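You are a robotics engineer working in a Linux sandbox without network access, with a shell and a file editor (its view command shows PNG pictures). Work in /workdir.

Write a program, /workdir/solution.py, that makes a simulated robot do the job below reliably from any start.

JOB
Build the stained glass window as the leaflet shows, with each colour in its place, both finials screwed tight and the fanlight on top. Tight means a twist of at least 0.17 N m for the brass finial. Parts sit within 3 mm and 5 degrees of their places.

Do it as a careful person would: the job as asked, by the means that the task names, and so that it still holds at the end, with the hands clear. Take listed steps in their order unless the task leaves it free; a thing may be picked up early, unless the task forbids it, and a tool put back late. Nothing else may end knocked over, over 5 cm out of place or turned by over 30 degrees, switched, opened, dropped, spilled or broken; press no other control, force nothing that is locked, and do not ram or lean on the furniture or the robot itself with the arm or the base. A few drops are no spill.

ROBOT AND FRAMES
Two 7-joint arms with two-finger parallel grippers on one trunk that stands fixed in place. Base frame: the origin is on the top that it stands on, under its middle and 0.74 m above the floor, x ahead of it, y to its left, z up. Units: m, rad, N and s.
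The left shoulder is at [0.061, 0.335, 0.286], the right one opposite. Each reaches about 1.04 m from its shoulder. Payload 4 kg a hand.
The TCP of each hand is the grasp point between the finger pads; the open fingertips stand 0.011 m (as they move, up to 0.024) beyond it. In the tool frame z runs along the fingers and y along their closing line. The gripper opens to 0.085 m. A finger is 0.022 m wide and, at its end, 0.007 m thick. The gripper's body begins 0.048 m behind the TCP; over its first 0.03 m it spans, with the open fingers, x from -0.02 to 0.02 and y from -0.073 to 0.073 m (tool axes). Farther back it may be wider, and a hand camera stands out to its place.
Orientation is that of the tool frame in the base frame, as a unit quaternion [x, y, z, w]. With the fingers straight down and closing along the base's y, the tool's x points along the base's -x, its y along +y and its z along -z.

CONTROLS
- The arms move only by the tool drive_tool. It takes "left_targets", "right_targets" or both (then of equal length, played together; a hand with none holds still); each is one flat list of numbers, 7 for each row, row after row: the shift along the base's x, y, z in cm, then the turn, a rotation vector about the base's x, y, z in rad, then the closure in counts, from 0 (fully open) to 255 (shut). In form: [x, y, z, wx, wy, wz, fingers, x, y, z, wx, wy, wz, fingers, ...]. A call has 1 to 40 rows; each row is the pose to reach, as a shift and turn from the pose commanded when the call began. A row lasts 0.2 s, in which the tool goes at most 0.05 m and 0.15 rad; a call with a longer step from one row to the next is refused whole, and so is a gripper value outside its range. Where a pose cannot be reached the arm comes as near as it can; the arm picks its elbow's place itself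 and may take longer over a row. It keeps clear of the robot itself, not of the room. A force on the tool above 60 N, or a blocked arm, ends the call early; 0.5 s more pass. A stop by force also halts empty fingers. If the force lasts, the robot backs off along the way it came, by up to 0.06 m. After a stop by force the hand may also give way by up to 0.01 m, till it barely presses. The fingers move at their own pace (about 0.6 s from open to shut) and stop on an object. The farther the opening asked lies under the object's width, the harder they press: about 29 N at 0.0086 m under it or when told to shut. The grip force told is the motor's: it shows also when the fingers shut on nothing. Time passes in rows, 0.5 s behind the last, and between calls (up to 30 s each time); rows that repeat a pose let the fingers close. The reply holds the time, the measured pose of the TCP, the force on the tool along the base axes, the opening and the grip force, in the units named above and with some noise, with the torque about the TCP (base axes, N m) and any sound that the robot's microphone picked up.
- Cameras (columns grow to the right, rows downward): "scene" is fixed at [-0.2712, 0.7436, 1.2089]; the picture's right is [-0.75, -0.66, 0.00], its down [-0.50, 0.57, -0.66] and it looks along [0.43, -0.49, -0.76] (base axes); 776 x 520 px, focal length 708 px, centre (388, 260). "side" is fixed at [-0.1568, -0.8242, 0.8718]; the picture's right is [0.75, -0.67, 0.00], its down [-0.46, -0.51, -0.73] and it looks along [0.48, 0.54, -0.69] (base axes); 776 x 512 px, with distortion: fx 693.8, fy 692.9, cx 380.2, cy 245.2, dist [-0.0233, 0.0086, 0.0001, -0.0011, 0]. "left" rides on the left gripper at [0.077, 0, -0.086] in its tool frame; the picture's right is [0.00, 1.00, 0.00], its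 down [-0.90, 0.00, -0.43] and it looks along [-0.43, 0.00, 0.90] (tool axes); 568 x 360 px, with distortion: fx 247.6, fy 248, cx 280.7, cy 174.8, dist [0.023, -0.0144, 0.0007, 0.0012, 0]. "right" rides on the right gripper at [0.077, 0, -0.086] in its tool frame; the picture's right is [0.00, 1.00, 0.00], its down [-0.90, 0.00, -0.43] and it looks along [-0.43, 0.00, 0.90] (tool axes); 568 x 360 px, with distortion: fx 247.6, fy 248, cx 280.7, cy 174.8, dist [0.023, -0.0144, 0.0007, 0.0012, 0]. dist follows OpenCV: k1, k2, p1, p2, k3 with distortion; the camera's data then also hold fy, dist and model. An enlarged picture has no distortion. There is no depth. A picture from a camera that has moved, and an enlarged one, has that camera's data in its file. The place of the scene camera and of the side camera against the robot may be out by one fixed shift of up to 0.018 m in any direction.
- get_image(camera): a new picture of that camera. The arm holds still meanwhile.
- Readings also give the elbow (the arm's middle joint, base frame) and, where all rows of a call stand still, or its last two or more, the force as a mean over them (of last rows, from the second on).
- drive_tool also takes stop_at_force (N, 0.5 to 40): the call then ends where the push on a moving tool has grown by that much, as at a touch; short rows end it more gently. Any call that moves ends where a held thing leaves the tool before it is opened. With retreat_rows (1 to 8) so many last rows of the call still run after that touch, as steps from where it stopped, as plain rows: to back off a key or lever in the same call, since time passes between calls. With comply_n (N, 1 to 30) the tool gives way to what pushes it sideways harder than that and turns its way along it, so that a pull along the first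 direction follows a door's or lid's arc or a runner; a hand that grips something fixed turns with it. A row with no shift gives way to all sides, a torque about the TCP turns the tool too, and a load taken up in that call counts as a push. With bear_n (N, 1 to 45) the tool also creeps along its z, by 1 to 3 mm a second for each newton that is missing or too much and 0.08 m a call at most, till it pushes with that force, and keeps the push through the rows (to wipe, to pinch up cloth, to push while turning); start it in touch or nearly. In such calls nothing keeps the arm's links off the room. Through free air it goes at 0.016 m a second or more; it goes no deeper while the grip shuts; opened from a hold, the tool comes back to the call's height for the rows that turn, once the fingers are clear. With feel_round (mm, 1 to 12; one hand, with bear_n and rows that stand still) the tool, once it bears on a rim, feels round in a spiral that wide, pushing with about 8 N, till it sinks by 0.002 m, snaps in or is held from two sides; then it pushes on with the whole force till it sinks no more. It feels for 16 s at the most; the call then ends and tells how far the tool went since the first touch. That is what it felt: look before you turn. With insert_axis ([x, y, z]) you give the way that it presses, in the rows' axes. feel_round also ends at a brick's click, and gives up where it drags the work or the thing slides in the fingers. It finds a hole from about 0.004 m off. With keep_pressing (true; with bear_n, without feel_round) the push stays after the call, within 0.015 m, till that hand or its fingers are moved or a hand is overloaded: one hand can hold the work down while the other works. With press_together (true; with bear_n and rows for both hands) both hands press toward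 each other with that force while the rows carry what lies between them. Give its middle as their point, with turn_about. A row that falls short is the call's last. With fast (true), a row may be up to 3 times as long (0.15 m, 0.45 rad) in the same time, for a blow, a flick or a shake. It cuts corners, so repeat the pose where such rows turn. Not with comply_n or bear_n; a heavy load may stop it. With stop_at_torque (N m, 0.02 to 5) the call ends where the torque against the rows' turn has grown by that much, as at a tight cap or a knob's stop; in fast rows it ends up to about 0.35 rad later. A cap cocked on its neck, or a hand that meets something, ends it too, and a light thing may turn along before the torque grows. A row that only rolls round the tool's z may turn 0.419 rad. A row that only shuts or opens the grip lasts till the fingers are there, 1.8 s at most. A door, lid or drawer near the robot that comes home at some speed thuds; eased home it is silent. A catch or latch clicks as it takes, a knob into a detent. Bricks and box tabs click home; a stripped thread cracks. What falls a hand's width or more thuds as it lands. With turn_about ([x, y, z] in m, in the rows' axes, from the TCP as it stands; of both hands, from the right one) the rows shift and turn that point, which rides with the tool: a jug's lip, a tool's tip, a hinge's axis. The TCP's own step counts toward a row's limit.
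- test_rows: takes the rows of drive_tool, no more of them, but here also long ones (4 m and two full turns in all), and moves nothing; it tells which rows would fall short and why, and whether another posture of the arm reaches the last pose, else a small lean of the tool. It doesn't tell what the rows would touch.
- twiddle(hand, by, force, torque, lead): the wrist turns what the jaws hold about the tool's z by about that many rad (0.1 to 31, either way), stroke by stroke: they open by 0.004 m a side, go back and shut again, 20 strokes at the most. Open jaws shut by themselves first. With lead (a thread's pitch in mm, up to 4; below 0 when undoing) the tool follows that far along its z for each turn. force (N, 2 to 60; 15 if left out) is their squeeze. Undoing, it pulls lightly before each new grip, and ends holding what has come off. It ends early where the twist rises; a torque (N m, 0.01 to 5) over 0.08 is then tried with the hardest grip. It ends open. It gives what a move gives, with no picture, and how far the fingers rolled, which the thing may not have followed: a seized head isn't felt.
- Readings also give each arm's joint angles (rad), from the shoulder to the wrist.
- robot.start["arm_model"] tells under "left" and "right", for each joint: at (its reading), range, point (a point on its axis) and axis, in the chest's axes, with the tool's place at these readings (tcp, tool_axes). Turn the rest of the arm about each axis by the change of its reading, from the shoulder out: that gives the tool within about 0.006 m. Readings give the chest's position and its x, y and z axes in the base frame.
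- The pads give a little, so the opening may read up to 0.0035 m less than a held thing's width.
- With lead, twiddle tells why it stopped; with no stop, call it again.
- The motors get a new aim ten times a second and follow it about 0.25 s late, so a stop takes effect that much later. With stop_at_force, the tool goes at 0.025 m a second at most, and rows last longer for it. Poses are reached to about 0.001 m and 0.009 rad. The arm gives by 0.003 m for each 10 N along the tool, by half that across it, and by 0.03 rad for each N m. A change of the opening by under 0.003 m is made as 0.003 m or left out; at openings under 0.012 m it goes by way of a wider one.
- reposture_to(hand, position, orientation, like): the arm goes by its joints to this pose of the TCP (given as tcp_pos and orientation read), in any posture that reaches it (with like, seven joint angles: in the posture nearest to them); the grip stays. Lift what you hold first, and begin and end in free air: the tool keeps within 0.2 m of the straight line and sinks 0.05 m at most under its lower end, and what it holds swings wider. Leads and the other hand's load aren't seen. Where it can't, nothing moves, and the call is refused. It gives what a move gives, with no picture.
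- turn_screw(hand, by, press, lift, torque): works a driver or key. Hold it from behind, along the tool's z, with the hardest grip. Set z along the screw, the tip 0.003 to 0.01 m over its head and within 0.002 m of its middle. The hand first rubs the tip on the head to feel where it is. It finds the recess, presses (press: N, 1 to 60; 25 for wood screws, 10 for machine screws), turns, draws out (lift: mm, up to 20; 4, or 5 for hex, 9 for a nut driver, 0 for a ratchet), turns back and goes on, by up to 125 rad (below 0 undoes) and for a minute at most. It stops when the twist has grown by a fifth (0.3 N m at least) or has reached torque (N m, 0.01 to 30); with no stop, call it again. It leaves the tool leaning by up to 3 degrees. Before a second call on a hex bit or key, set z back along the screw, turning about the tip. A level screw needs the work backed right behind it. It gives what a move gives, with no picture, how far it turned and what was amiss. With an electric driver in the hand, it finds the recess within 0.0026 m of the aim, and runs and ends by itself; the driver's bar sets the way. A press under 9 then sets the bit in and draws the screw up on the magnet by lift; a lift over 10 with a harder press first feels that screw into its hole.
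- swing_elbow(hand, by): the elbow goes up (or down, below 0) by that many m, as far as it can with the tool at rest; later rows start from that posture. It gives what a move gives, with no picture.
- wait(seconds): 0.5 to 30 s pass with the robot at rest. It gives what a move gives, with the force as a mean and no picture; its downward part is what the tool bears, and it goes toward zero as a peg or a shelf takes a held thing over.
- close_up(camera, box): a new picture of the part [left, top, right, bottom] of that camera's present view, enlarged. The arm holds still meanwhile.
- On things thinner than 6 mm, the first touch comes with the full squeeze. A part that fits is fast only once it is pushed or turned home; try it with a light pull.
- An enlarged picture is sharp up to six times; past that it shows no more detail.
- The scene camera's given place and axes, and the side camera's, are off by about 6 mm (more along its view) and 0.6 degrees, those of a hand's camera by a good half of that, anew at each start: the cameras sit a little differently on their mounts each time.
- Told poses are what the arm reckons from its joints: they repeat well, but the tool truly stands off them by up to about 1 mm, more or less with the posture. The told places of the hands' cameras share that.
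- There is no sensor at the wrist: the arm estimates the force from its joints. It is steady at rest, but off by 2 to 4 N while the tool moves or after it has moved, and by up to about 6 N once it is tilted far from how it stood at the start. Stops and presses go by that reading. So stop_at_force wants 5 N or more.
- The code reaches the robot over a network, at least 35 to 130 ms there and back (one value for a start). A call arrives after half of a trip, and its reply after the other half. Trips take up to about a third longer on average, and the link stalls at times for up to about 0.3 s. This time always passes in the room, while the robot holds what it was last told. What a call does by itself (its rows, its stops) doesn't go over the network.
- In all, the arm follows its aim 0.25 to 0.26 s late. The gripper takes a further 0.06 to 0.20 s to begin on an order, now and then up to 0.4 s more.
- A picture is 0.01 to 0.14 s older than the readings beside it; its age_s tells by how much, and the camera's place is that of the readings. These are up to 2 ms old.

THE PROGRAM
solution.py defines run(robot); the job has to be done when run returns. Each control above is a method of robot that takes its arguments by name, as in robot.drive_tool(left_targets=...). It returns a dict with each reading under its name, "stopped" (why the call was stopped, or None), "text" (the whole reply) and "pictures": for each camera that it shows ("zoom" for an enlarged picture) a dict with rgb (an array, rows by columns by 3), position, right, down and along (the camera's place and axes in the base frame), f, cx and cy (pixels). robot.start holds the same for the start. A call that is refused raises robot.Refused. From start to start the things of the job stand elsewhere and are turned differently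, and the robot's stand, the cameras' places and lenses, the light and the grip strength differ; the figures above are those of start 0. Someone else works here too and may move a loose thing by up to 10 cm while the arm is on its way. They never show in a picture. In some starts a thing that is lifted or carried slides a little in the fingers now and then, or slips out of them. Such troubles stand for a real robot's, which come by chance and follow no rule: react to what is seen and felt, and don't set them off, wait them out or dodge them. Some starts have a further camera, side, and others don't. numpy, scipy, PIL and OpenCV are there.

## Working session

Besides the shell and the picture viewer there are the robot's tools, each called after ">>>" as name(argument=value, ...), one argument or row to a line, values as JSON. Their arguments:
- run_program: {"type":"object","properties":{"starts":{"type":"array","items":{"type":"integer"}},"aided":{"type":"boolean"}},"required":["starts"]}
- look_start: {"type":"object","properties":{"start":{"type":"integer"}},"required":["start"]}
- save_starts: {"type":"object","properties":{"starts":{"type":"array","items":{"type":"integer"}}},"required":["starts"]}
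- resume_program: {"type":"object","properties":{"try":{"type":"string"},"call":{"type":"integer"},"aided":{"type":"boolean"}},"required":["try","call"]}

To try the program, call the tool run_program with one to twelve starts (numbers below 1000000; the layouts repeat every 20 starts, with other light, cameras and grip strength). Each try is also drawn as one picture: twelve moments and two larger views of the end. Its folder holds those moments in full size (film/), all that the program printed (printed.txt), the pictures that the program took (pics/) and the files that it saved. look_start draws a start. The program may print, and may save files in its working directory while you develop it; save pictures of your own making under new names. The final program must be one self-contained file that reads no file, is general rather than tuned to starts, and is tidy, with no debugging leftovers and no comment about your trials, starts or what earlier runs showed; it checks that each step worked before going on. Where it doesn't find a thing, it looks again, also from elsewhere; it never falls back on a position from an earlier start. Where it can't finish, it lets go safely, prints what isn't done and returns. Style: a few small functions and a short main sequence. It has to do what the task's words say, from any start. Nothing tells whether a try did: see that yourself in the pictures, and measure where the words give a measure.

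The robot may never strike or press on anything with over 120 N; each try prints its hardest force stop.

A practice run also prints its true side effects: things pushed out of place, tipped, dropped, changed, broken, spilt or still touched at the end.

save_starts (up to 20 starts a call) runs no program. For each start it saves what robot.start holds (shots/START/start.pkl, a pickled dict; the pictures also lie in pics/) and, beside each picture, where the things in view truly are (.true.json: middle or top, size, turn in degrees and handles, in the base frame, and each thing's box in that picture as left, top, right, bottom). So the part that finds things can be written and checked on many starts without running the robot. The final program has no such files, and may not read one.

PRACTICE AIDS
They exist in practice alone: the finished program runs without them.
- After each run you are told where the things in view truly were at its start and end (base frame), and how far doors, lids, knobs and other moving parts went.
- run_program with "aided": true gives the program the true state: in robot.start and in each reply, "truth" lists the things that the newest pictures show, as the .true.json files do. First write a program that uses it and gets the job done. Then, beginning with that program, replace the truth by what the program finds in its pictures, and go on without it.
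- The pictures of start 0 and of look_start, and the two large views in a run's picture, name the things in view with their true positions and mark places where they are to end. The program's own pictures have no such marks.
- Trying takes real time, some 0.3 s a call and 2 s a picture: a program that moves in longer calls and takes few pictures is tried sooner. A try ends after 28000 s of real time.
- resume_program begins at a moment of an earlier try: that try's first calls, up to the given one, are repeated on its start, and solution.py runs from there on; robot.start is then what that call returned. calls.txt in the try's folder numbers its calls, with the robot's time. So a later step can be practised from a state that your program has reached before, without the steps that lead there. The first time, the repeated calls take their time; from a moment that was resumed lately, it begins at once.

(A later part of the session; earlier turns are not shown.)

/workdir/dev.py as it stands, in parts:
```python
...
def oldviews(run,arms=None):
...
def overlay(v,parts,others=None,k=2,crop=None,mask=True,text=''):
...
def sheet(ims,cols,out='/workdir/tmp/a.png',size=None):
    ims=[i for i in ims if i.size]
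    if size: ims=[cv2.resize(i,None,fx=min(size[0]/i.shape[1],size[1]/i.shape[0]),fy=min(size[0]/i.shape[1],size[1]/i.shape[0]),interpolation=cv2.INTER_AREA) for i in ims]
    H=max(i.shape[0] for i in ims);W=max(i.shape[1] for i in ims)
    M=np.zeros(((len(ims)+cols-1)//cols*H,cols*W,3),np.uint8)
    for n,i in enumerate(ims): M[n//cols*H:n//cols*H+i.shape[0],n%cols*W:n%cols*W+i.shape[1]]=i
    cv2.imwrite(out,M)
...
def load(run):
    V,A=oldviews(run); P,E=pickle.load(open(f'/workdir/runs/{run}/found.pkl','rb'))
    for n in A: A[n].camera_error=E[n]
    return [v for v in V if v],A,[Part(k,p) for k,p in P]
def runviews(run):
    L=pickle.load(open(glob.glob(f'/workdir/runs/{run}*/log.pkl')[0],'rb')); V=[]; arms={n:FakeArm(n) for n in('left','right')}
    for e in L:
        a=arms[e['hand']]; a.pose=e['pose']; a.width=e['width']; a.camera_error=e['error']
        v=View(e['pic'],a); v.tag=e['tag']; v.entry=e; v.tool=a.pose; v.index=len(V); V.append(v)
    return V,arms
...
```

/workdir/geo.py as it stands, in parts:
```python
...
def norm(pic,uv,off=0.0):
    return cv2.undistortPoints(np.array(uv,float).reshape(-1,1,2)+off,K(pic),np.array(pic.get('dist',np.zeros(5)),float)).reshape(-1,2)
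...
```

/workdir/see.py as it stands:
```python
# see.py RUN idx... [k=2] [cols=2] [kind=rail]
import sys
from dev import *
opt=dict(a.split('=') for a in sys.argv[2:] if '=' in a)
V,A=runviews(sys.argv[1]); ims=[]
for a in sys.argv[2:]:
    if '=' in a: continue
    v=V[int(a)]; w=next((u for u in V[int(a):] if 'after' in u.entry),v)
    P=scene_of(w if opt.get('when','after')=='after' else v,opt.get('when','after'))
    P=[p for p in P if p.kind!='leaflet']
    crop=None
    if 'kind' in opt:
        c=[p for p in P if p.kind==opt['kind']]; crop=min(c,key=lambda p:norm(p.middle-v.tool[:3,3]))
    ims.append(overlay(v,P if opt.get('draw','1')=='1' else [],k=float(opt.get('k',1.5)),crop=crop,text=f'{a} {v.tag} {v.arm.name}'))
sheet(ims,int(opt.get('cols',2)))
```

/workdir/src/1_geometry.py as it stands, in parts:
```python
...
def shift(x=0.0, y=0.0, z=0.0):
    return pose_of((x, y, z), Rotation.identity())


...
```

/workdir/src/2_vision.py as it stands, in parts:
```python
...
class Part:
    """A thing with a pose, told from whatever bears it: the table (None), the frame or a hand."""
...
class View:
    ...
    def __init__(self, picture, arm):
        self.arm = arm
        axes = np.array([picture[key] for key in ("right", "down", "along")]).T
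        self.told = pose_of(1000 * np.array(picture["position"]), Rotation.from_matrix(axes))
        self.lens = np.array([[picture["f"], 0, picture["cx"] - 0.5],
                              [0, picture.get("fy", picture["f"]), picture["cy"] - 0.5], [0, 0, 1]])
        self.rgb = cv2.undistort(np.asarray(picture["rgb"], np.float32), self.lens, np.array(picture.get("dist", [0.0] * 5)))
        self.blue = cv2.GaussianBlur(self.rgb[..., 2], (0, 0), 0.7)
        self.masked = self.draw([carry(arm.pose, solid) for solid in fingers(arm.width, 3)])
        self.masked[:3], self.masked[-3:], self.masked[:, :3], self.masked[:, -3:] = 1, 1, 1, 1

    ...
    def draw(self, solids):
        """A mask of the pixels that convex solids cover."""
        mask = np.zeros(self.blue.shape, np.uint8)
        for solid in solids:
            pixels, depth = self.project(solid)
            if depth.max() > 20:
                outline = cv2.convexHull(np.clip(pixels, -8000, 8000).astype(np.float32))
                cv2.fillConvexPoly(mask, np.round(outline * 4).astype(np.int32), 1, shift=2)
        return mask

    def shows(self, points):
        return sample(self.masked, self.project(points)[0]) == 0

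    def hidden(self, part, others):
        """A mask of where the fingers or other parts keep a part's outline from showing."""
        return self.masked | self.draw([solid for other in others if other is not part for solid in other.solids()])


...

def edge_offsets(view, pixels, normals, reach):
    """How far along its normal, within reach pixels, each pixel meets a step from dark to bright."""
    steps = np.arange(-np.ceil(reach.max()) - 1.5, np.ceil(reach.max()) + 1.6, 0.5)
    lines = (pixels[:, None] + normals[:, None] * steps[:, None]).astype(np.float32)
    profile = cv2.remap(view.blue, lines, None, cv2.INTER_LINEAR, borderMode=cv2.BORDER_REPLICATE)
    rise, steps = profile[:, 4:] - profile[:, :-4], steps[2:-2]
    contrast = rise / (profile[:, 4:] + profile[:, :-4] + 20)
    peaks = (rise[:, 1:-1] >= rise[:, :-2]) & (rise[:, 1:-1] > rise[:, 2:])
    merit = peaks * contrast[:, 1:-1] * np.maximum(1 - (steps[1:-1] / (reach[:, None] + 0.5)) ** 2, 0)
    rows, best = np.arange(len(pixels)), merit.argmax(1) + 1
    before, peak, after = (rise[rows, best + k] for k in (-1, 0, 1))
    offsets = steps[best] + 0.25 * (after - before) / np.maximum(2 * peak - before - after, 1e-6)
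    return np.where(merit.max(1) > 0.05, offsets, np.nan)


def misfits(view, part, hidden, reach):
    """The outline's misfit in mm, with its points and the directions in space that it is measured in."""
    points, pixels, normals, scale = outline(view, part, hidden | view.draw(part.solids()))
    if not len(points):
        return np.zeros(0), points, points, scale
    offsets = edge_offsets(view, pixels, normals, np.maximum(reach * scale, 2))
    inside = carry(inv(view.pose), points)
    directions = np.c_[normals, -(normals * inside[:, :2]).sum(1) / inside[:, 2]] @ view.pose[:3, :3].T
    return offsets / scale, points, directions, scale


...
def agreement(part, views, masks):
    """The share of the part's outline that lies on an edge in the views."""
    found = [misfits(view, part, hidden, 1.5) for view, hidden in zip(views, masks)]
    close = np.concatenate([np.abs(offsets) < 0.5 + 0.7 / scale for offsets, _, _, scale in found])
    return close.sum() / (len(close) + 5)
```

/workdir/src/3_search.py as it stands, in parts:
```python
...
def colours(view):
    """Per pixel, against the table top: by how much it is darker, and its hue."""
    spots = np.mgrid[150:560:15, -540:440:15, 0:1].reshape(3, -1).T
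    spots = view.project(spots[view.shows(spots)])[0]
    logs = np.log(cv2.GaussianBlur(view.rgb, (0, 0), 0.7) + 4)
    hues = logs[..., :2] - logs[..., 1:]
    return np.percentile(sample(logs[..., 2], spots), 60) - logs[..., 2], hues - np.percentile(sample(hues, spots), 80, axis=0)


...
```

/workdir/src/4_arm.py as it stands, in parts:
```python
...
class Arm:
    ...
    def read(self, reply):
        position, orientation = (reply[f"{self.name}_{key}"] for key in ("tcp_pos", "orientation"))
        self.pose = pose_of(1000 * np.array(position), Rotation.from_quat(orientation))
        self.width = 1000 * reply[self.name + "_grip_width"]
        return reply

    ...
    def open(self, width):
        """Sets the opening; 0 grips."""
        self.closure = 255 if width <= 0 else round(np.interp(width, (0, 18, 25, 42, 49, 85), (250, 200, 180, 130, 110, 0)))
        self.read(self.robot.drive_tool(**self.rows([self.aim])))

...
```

View /workdir/tmp/a.png

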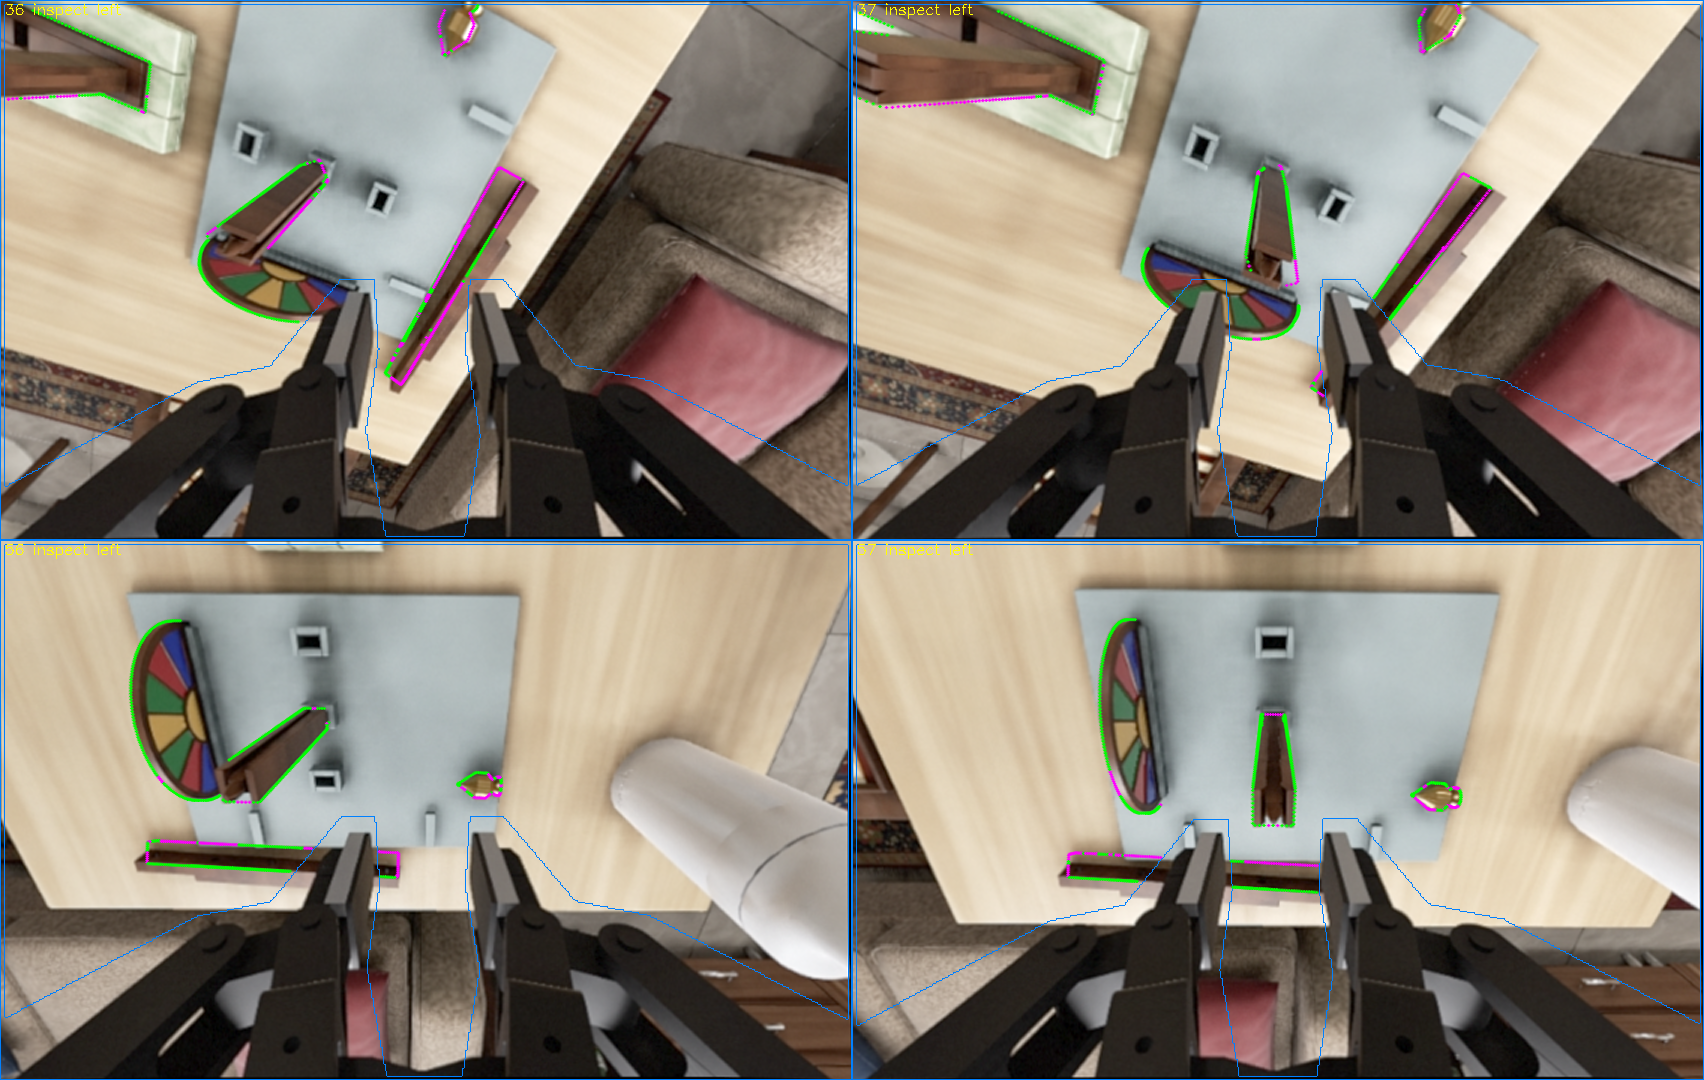

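```bash
cd /workdir && cat > tmp/f1.py <<'EOF'
from dev import *
V,A=runviews('015'); ims=[]
for i in (108,109,57,7):
    v=V[i]
    L=np.log(cv2.GaussianBlur(v.rgb,(0,0),.7)+4)
    g=lambda a,lo,hi: cv2.cvtColor(np.clip((a-lo)/(hi-lo)*255,0,255).astype(np.uint8),cv2.COLOR_GRAY2BGR)
    ims+=[v.rgb[...,::-1].astype(np.uint8),g(L[...,2],3,5.6),g(L[...,1]-L[...,0],-.6,.2)]
sheet(ims,3)
v=V[108]
print(v.rgb[120,125:200:2].round().astype(int).tolist())
EOF
./py tmp/f1.py
```

```text
[[100, 74, 66], [97, 72, 63], [105, 78, 68], [112, 82, 72], [105, 75, 65], [104, 74, 63], [104, 74, 63], [102, 72, 61], [103, 73, 62], [102, 72, 61], [100, 70, 59], [95, 67, 57], [51, 29, 20], [30, 13, 5], [27, 12, 5], [26, 11, 6], [24, 8, 3], [25, 10, 4], [22, 9, 3], [25, 13, 5], [54, 39, 28], [60, 46, 31], [68, 52, 36], [72, 57, 39], [71, 56, 37], [65, 50, 34], [55, 42, 27], [43, 34, 23], [88, 89, 85], [114, 124, 123], [114, 125, 124], [121, 132, 131], [125, 138, 138], [129, 141, 141], [134, 146, 147], [137, 148, 150], [137, 150, 150], [140, 151, 152]]
```

View /workdir/tmp/a.png

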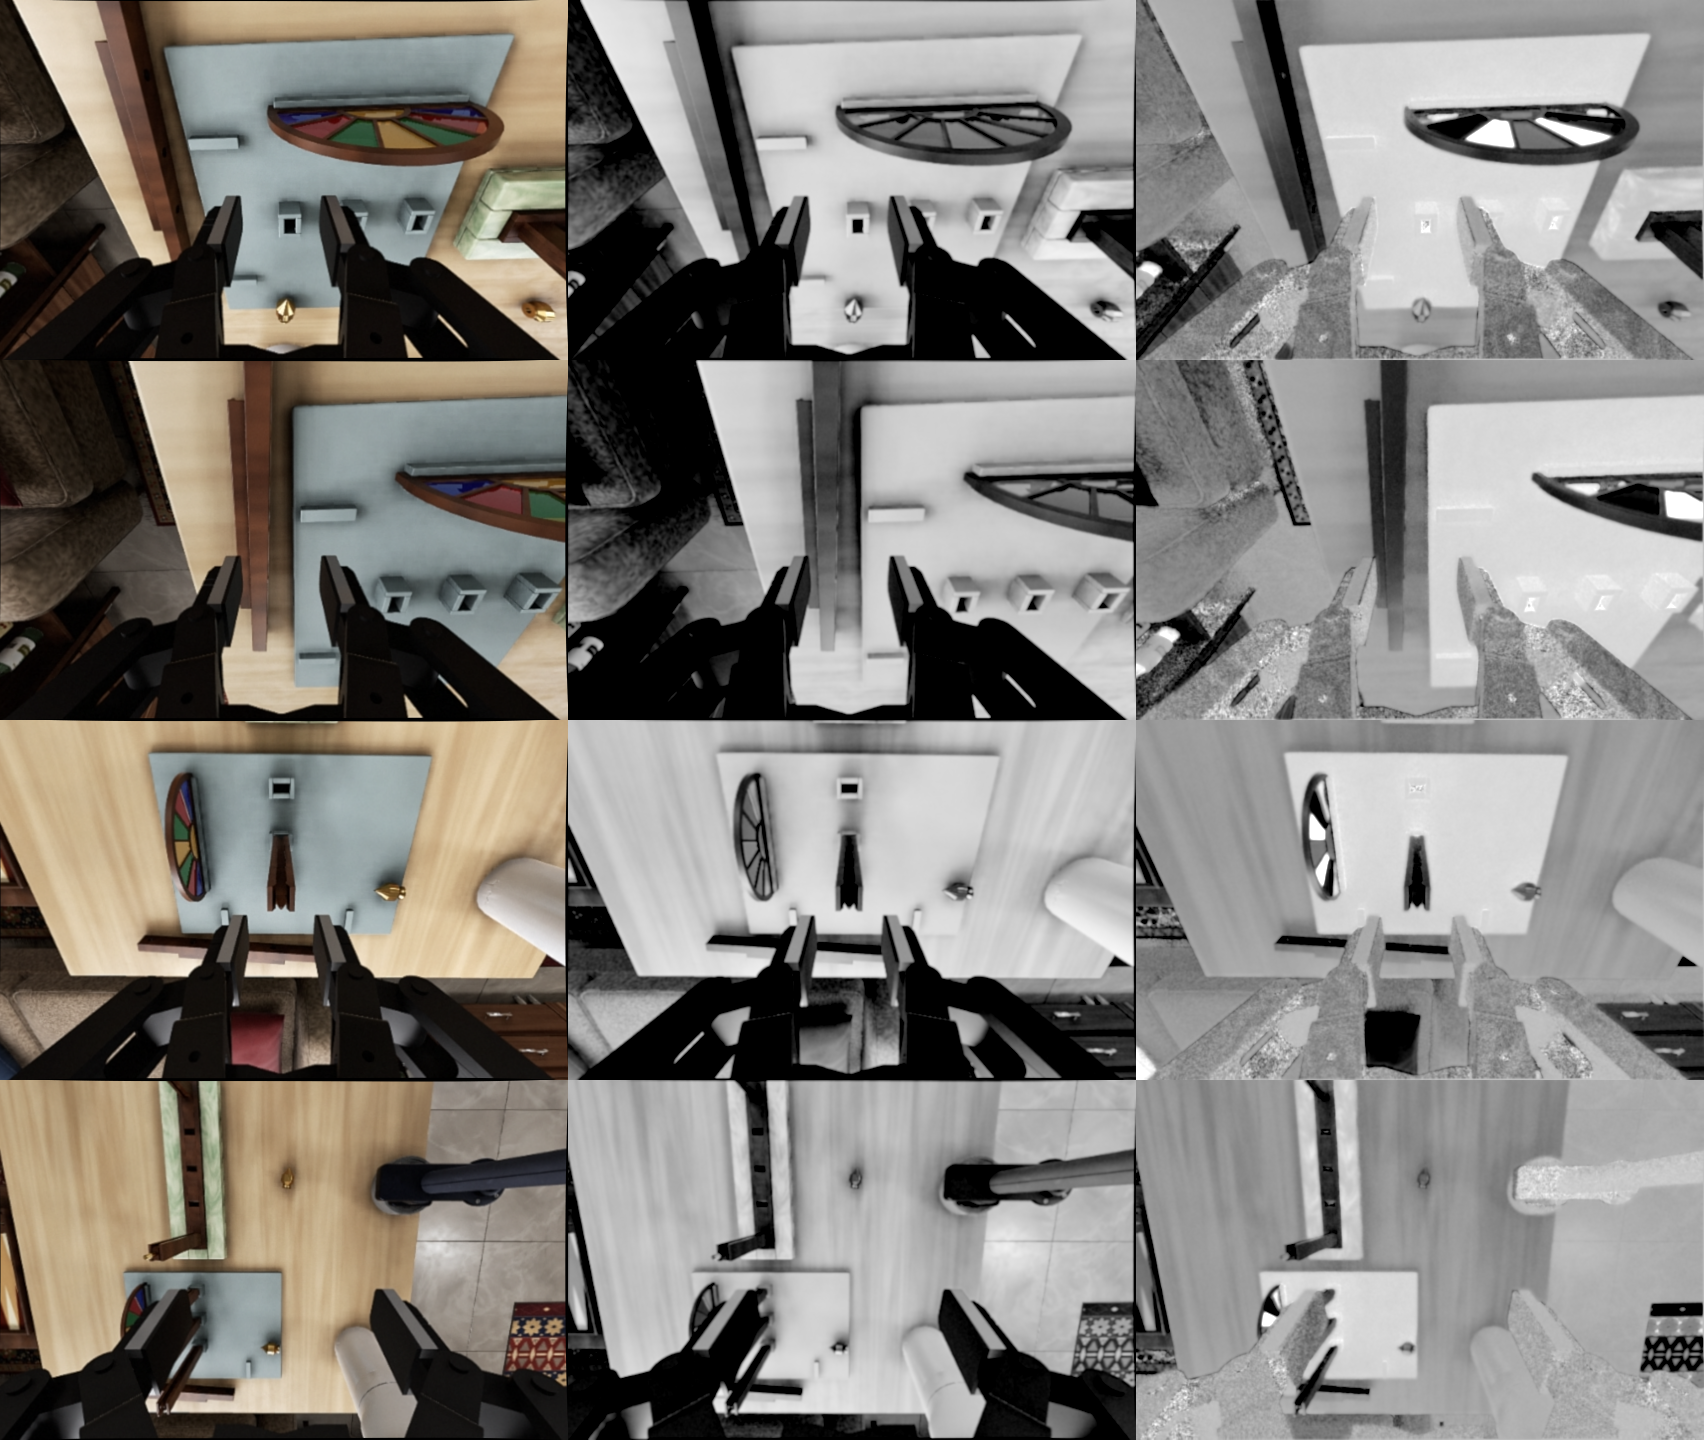

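```bash
cd /workdir && ls runs && cat > tmp/f2.py <<'EOF'
from dev import *
ims=[]
def add(v):
    d,h=colours(v)
    M=h[...,0]-h[...,1]
    g=lambda a,lo,hi: cv2.cvtColor(np.clip((a-lo)/(hi-lo)*255,0,255).astype(np.uint8),cv2.COLOR_GRAY2BGR)
    ims.extend([v.rgb[...,::-1].astype(np.uint8),g(M,-.4,.4)])
V,A=runviews('015')
for i in (109,61,98,7): add(V[i])
for r,ii in (('014_start2',(-1,-8)),('014_start13',(-3,-6)),('014_start19',(-2,-12)),('013_start7',(3,)),('013_start16',(3,))):
    V,A=oldviews(r); V=[v for v in V if v]
    for i in ii: add(V[i])
sheet(ims,4,size=(480,304))
EOF
./py tmp/f2.py
```

```text
002_start0
003_start0
004_start0
005_start0
006_start0
007_start0
008_start0
009_start0
010_start0
011_start0
011_start1
011_start2
011_start3
011_start4
011_start5
011_start6
011_start7
011_start8
011_start9
012_start2
012_start7
013_start10
013_start13
013_start16
013_start19
013_start2
013_start7
014_start13
014_start19
014_start2
015_start1
```

View /workdir/tmp/a.png

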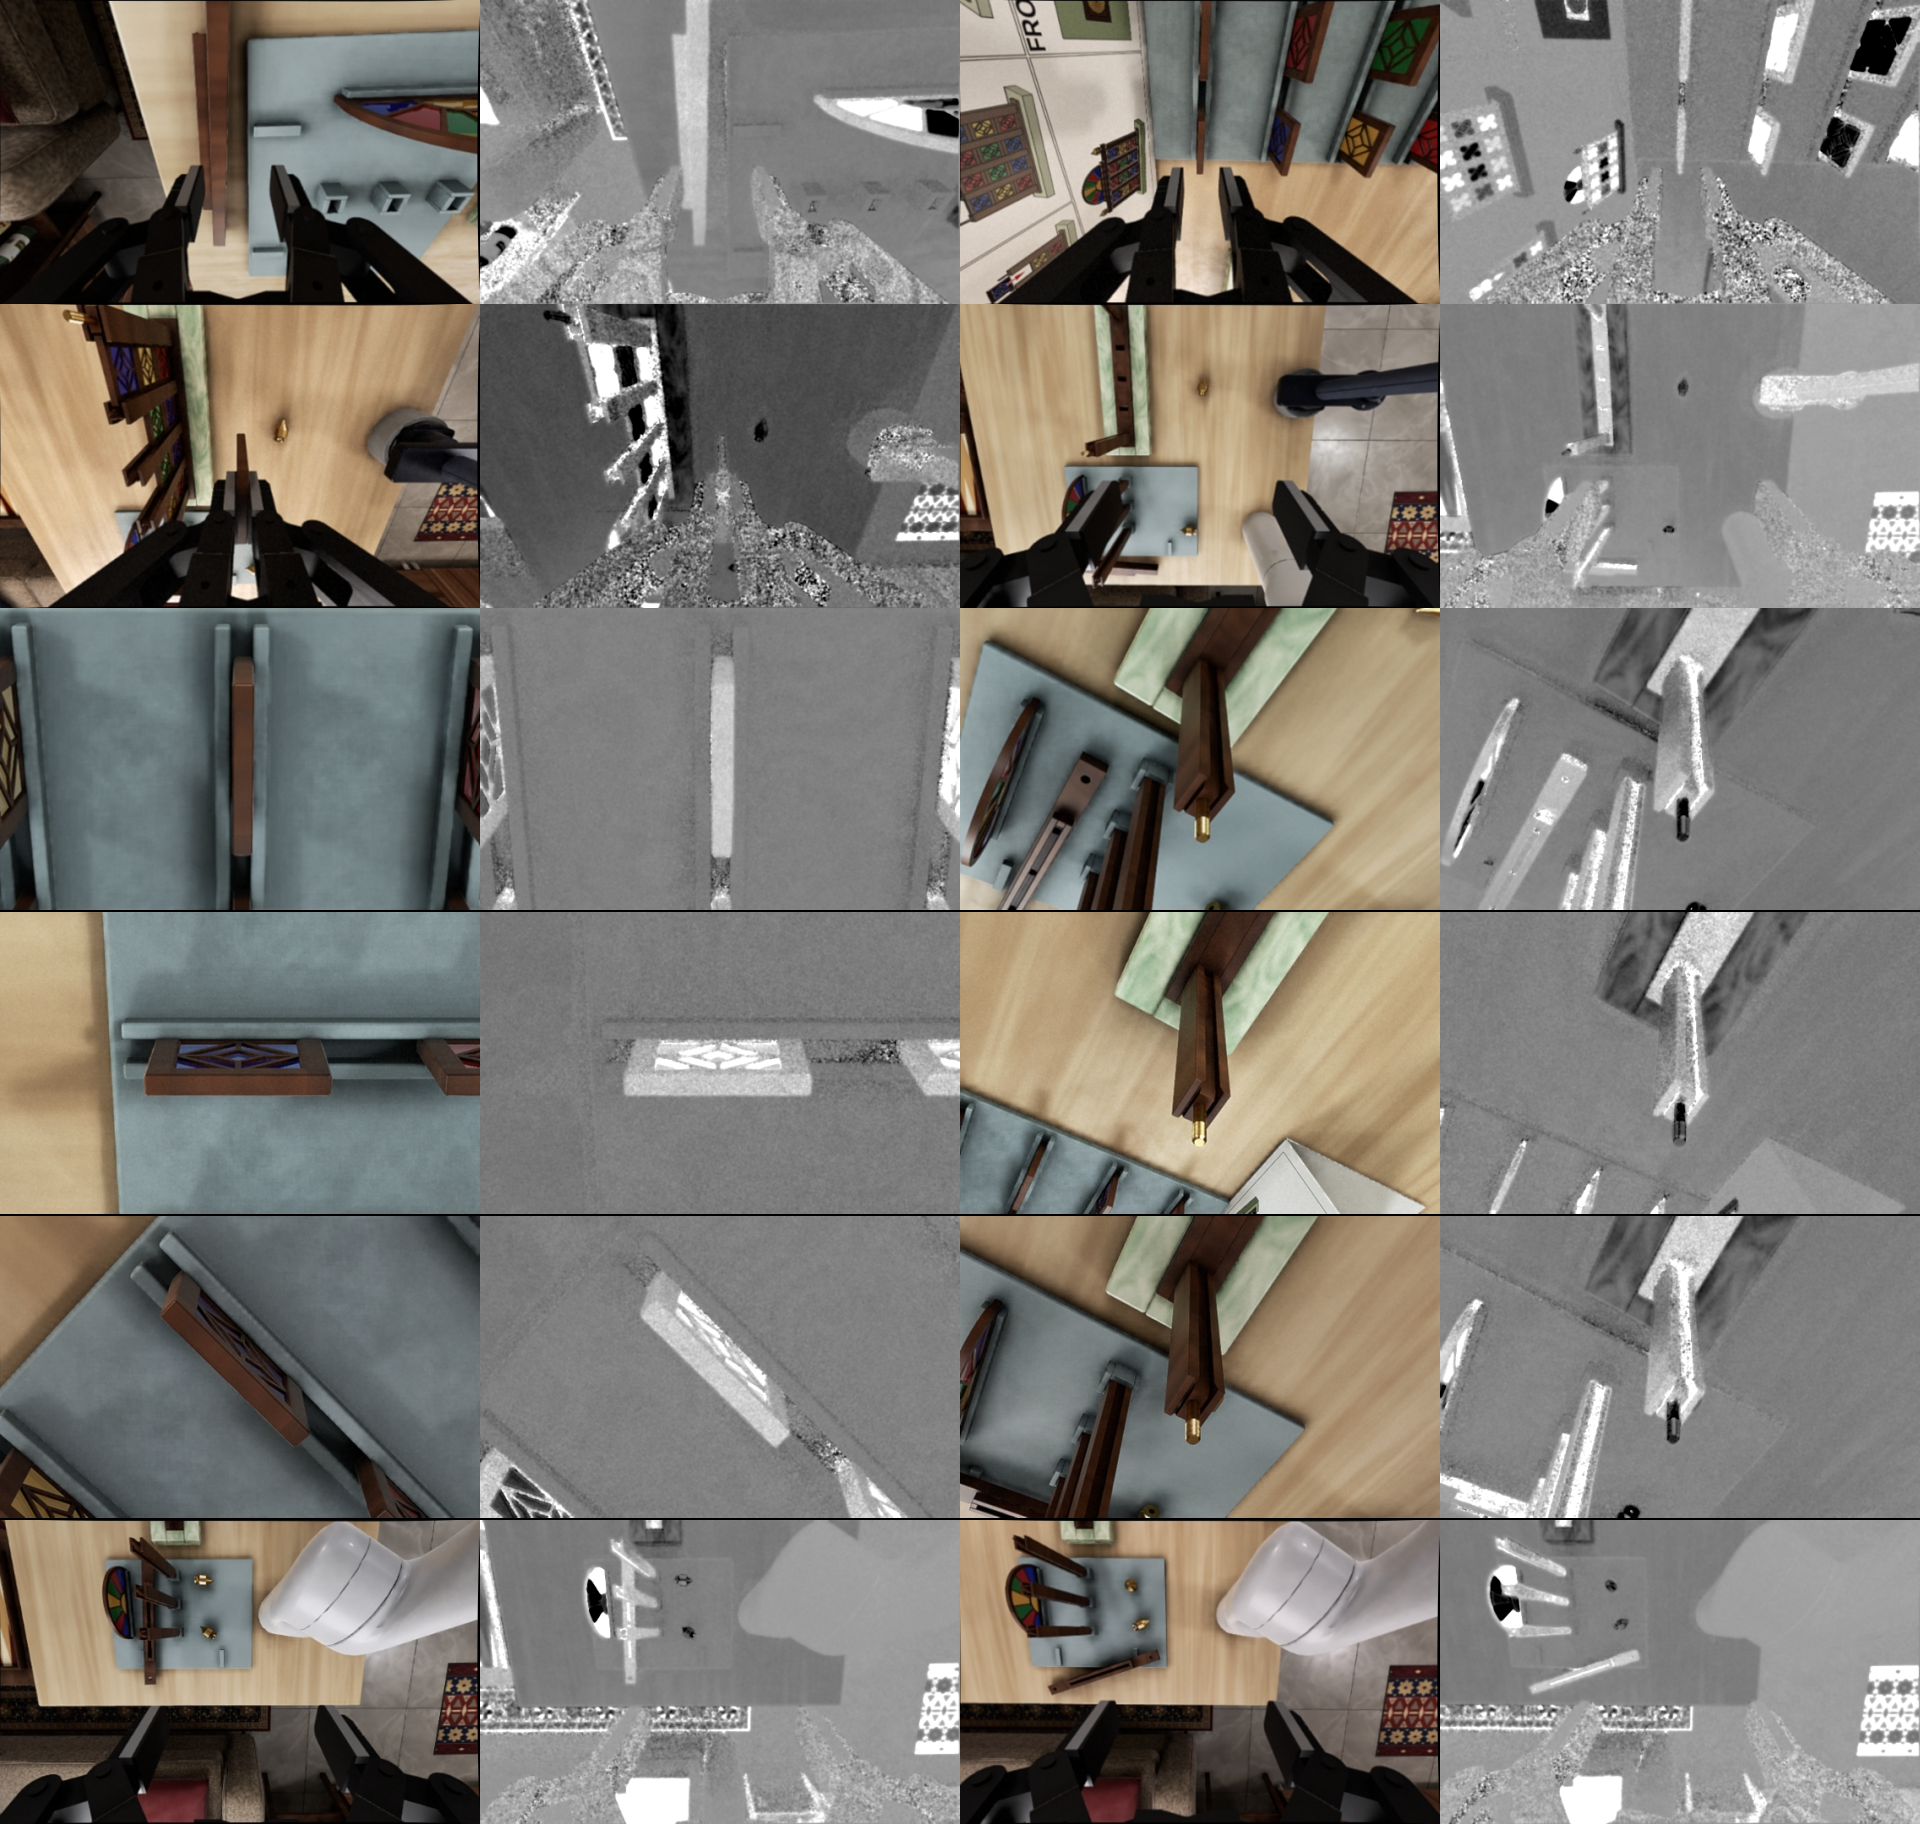

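```bash
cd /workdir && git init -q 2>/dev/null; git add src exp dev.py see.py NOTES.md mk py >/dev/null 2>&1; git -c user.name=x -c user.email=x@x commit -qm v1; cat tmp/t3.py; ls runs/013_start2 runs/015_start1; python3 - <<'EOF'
import pickle
L=pickle.load(open('/workdir/runs/013_start2/log.pkl','rb'))
print(len(L),L[0].keys()); print(L[3].get('truth')[:3] if L[3].get('truth') else None)
EOF
```

```text
from dev import *
import sys,time
def topview(sp):
    f=np.zeros((2,*GRID_SIZE)); f[(slice(None),*sp.cells.T)]=filling(sp.votes.sum(0)); d,b=f.max(3); d2,b2=f.max(1)
    d,b=np.vstack([d,d2.T[::-1]]),np.vstack([b,b2.T[::-1]])
    return np.dstack([d*(1-b),d,np.maximum(d,b)]).copy()
KINDS=['bar']*3+['pane']*12+['rail','fanlight','finial','finial']
def analyse(run,verbose=True):
    V,A=oldviews(run); V=[v for v in V if v and v.tag in('survey','cal')]
    S=[v for v in V if v.tag=='survey']
    t=time.time(); sp=Space(S); t1=time.time()-t
    F=next(sp.candidates('frame',1))
    print(run,'frame',six(F.pose),round(sp.score,2),round(t1,2),sp.table.min(0),sp.table.max(0),len(sp.cells))
    for a in A.values():
        q=fit(F,[v for v in V if v.arm is a],[],(5,5,.1,.02,.02,2),arm=a,reach=9); q=fit(F,[v for v in V if v.arm is a],[],(5,5,.1,.02,.02,2),arm=a,reach=4); print('  ',a.name,round(q,2),six(F.pose),six(a.camera_error))
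    sp.explain(F); L=Part('leaflet',next(sp.candidates('drawings',1)).pose); top=topview(sp)
    truth={}
    for v in V:
        for t in v.entry['truth'] or []: truth[(t['name'],tuple(t['centre']))]=1
    t=time.time(); P=find_parts(V,[F,L],KINDS); print('  found',len(P),'in',round(time.time()-t))
    for p in P:
        tr=min(truth,key=lambda k:norm(np.array(k[1])*1000-p.middle)); d=p.middle-np.array(tr[1])*1000
        p.colour=col=glass_colour(p,V,P) if p.kind=='pane' else ''
        if verbose or p.kind not in('pane','bar') or norm(d)>5 or (col and col[:3]!=tr[0][:3]): print('  ',p.kind,p.note,round(p.quality,2),p.middle.round(0),'up',p.pose[:3,2],(tr[0][:6],d) if norm(d)<20 else '',col)
    print('   hue angles',sorted((p.colour[0],*np.sort(p.total[:4])[:1:-1].round().astype(int).tolist()) for p in P if p.kind=='pane'))
    pickle.dump(([(p.kind,p.pose) for p in [F,L]+P],{n:a.camera_error for n,a in A.items()}),open(f'runs/{run}/found.pkl','wb'))
    return V,[F]+P,top
if __name__=='__main__':
  for r in sys.argv[1:]:
    V,P,top=analyse(r,len(sys.argv)==2)
    sheet([cv2.resize((top*255).astype(np.uint8),None,fx=2.6,fy=2.6)]+[overlay(V[i],P,k=1.5,mask=False) for i in (2,3,15)],2)
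runs/013_start2:
calls.txt
film
film.png
found.pkl
log.pkl
pics
printed.txt
solution.py

runs/015_start1:
calls.txt
film
film.png
log.pkl
pics
printed.txt
solution.py
30 dict_keys(['tag', 'hand', 'pose', 'width', 'pic', 'error', 'truth', 'call', 'time'])
[{'name': 'orosi window frame', 'centre': [0.393, 0.028, 0.103], 'size': [0.33, 0.1, 0.206], 'yaw': -93.0, 'tilt': 0, 'foot_top_z': [0.0, 0.206]}, {'name': 'grooved bar', 'centre': [0.39, 0.37, 0.102], 'size': [0.018, 0.018, 0.187], 'yaw': -90.0, 'tilt': 0, 'foot_top_z': [0.008, 0.195]}, {'name': 'grooved bar', 'centre': [0.39, 0.31, 0.102], 'size': [0.018, 0.018, 0.187], 'yaw': -90.0, 'tilt': 0, 'foot_top_z': [0.008, 0.195]}]bash: git: command not found
```

```bash
cd /workdir && mkdir -p old && cp -r src old/src_v1 && python3 - <<'EOF'
import re
s=open('src/2_vision.py').read()
s=s.replace('''        self.blue = cv2.GaussianBlur(self.rgb[..., 2], (0, 0), 0.7)
''','''        self.rgb = cv2.GaussianBlur(self.rgb, (0, 0), 0.7)
        # Shade leaves this tint as it is. It is the same for table and trays, higher for wood and lower for brass.
        self.tint = np.log(self.rgb + 4) @ np.float32([1, -2, 1])
''')
s=s.replace("mask = np.zeros(self.blue.shape, np.uint8)","mask = np.zeros(self.tint.shape, np.uint8)")
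a=s.index('def edge_offsets'); b=s.index('def misfits')
s=s[:a]+'''def edge_offsets(view, pixels, normals, reach, brass):
    """How far along its normal, within reach pixels, each pixel meets the end of wood or of brass."""
    steps = np.arange(-np.ceil(reach.max()) - 2, np.ceil(reach.max()) + 2.1, 0.5)
    lines = (pixels[:, None] + normals[:, None] * steps[:, None]).astype(np.float32)
    rgb, tint = (cv2.remap(image, lines, None, cv2.INTER_LINEAR, borderMode=cv2.BORDER_REPLICATE) for image in (view.rgb, view.tint))
    change = norm(rgb[:, 4:] - rgb[:, :-4], axis=2)
    contrast = change[:, 1:-1] / (norm(rgb[:, 5:-1] + rgb[:, 1:-5], axis=2) + 35)
    fading = (tint[:, :-6] - tint[:, 6:]) * (-1 if brass else 1)
    peaks = (change[:, 1:-1] >= change[:, :-2]) & (change[:, 1:-1] > change[:, 2:])
    merit = peaks * contrast * np.clip(fading / P1 + P2, 0, 1) * np.maximum(1 - (steps[3:-3] / (reach[:, None] + 0.5)) ** 2, 0)
    rows, best = np.arange(len(pixels)), merit.argmax(1)
    before, peak, after = (change[rows, best + k] for k in range(3))
    offsets = steps[best + 3] + 0.25 * (after - before) / np.maximum(2 * peak - before - after, 1e-6)
    return np.where(merit.max(1) > P3, offsets, np.nan)
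P1,P2,P3=0.2,0.0,0.03


'''+s[b:]
s=s.replace("np.maximum(reach * scale, 2))","np.maximum(reach * scale, 2), part.kind == \"finial\")")
open('src/2_vision.py','w').write(s)
s=open('src/3_search.py').read()
s=s.replace("np.log(cv2.GaussianBlur(view.rgb, (0, 0), 0.7) + 4)","np.log(view.rgb + 4)")
open('src/3_search.py','w').write(s)
EOF
cat > tmp/t4.py <<'EOF'
import dev,sys
from dev import *
sets={}
for r in ('013_start2','013_start7','013_start10','013_start13','013_start16','013_start19'):
    sets[r]=load(r)
rng=np.random.default_rng(0)
for P1,P2,P3 in ((1e9,1,.04),(.2,0,.03),(.2,0,.02),(.15,-.2,.03),(.2,.2,.04),(.3,0,.015)):
    dev.P1,dev.P2,dev.P3=P1,P2,P3
    res={}
    for r,(V,A,P) in sets.items():
        for p in P:
            if p.kind=='leaflet': continue
            if p.kind=='pane' and rng.random()<.6: continue
            W=[v for v in V if v.shows([p.middle]).all()]; m=[v.hidden(p,P) for v in W]
            q=agreement(p,W,m); off=np.concatenate([misfits(v,p,h,1.5)[0] for v,h in zip(W,m)])
            bad=[agreement(Part(p.kind,shift(*d)@p.pose),W,m) for d in ((6,0,0),(0,6,0),(4,4,6),(-6,-6,0))]
            res.setdefault(p.kind,[]).append((q,np.nanmedian(off),np.mean(bad)))
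    print(P1,P2,P3,{k:(np.min(v,0)[0].round(2),*np.mean(v,0).round(2)) for k,v in res.items()}.__repr__().replace('np.float64',''))
EOF
./py tmp/t4.py
```

```text
1000000000.0 1 0.04 {'frame': ((0.62), (0.87), (-0.31), (0.35)), 'fanlight': ((0.82), (0.87), (-0.03), (0.31)), 'pane': ((0.64), (0.79), (-0.11), (0.36)), 'finial': ((0.59), (0.74), (-0.02), (0.33)), 'bar': ((0.76), (0.85), (-0.24), (0.29)), 'rail': ((0.68), (0.77), (0.06), (0.34))}
0.2 0 0.03 {'frame': ((0.47), (0.69), (-0.33), (0.24)), 'fanlight': ((0.78), (0.83), (-0.04), (0.19)), 'pane': ((0.62), (0.77), (-0.06), (0.23)), 'finial': ((0.45), (0.59), (-0.01), (0.17)), 'bar': ((0.7), (0.78), (-0.25), (0.2)), 'rail': ((0.58), (0.71), (0.05), (0.24))}
0.2 0 0.02 {'frame': ((0.48), (0.71), (-0.33), (0.24)), 'fanlight': ((0.8), (0.85), (-0.03), (0.2)), 'pane': ((0.64), (0.78), (-0.07), (0.24)), 'finial': ((0.47), (0.63), (-0.01), (0.19)), 'bar': ((0.74), (0.81), (-0.24), (0.21)), 'rail': ((0.63), (0.73), (0.06), (0.26))}
0.15 -0.2 0.03 {'frame': ((0.4), (0.61), (-0.34), (0.22)), 'fanlight': ((0.76), (0.81), (-0.04), (0.18)), 'pane': ((0.62), (0.76), (-0.08), (0.22)), 'finial': ((0.44), (0.55), (-0.01), (0.15)), 'bar': ((0.67), (0.75), (-0.25), (0.18)), 'rail': ((0.53), (0.68), (0.06), (0.22))}
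0.2 0.2 0.04 {'frame': ((0.54), (0.76), (-0.33), (0.25)), 'fanlight': ((0.8), (0.84), (-0.04), (0.2)), 'pane': ((0.64), (0.79), (-0.07), (0.26)), 'finial': ((0.48), (0.64), (-0.01), (0.19)), 'bar': ((0.72), (0.8), (-0.25), (0.21)), 'rail': ((0.62), (0.74), (0.05), (0.27))}
0.3 0 0.015 {'frame': ((0.48), (0.7), (-0.33), (0.24)), 'fanlight': ((0.8), (0.84), (-0.03), (0.2)), 'pane': ((0.63), (0.78), (-0.06), (0.24)), 'finial': ((0.46), (0.62), (-0.01), (0.18)), 'bar': ((0.73), (0.8), (-0.24), (0.21)), 'rail': ((0.62), (0.73), (0.06), (0.25))}
```

```bash
cd /workdir && cat > tmp/f3.py <<'EOF'
import dev
from dev import *
dev.P1,dev.P2,dev.P3=.2,0,.02
ims=[]
for r in ('013_start2','013_start7','013_start13'):
    V,A,P=load(r); P=[p for p in P if p.kind!='leaflet']
    for i in (7,20): ims.append(overlay(V[i],P,k=1.5,mask=False))
sheet(ims,2)
EOF
./py tmp/f3.py
```

```text
(no output)
```

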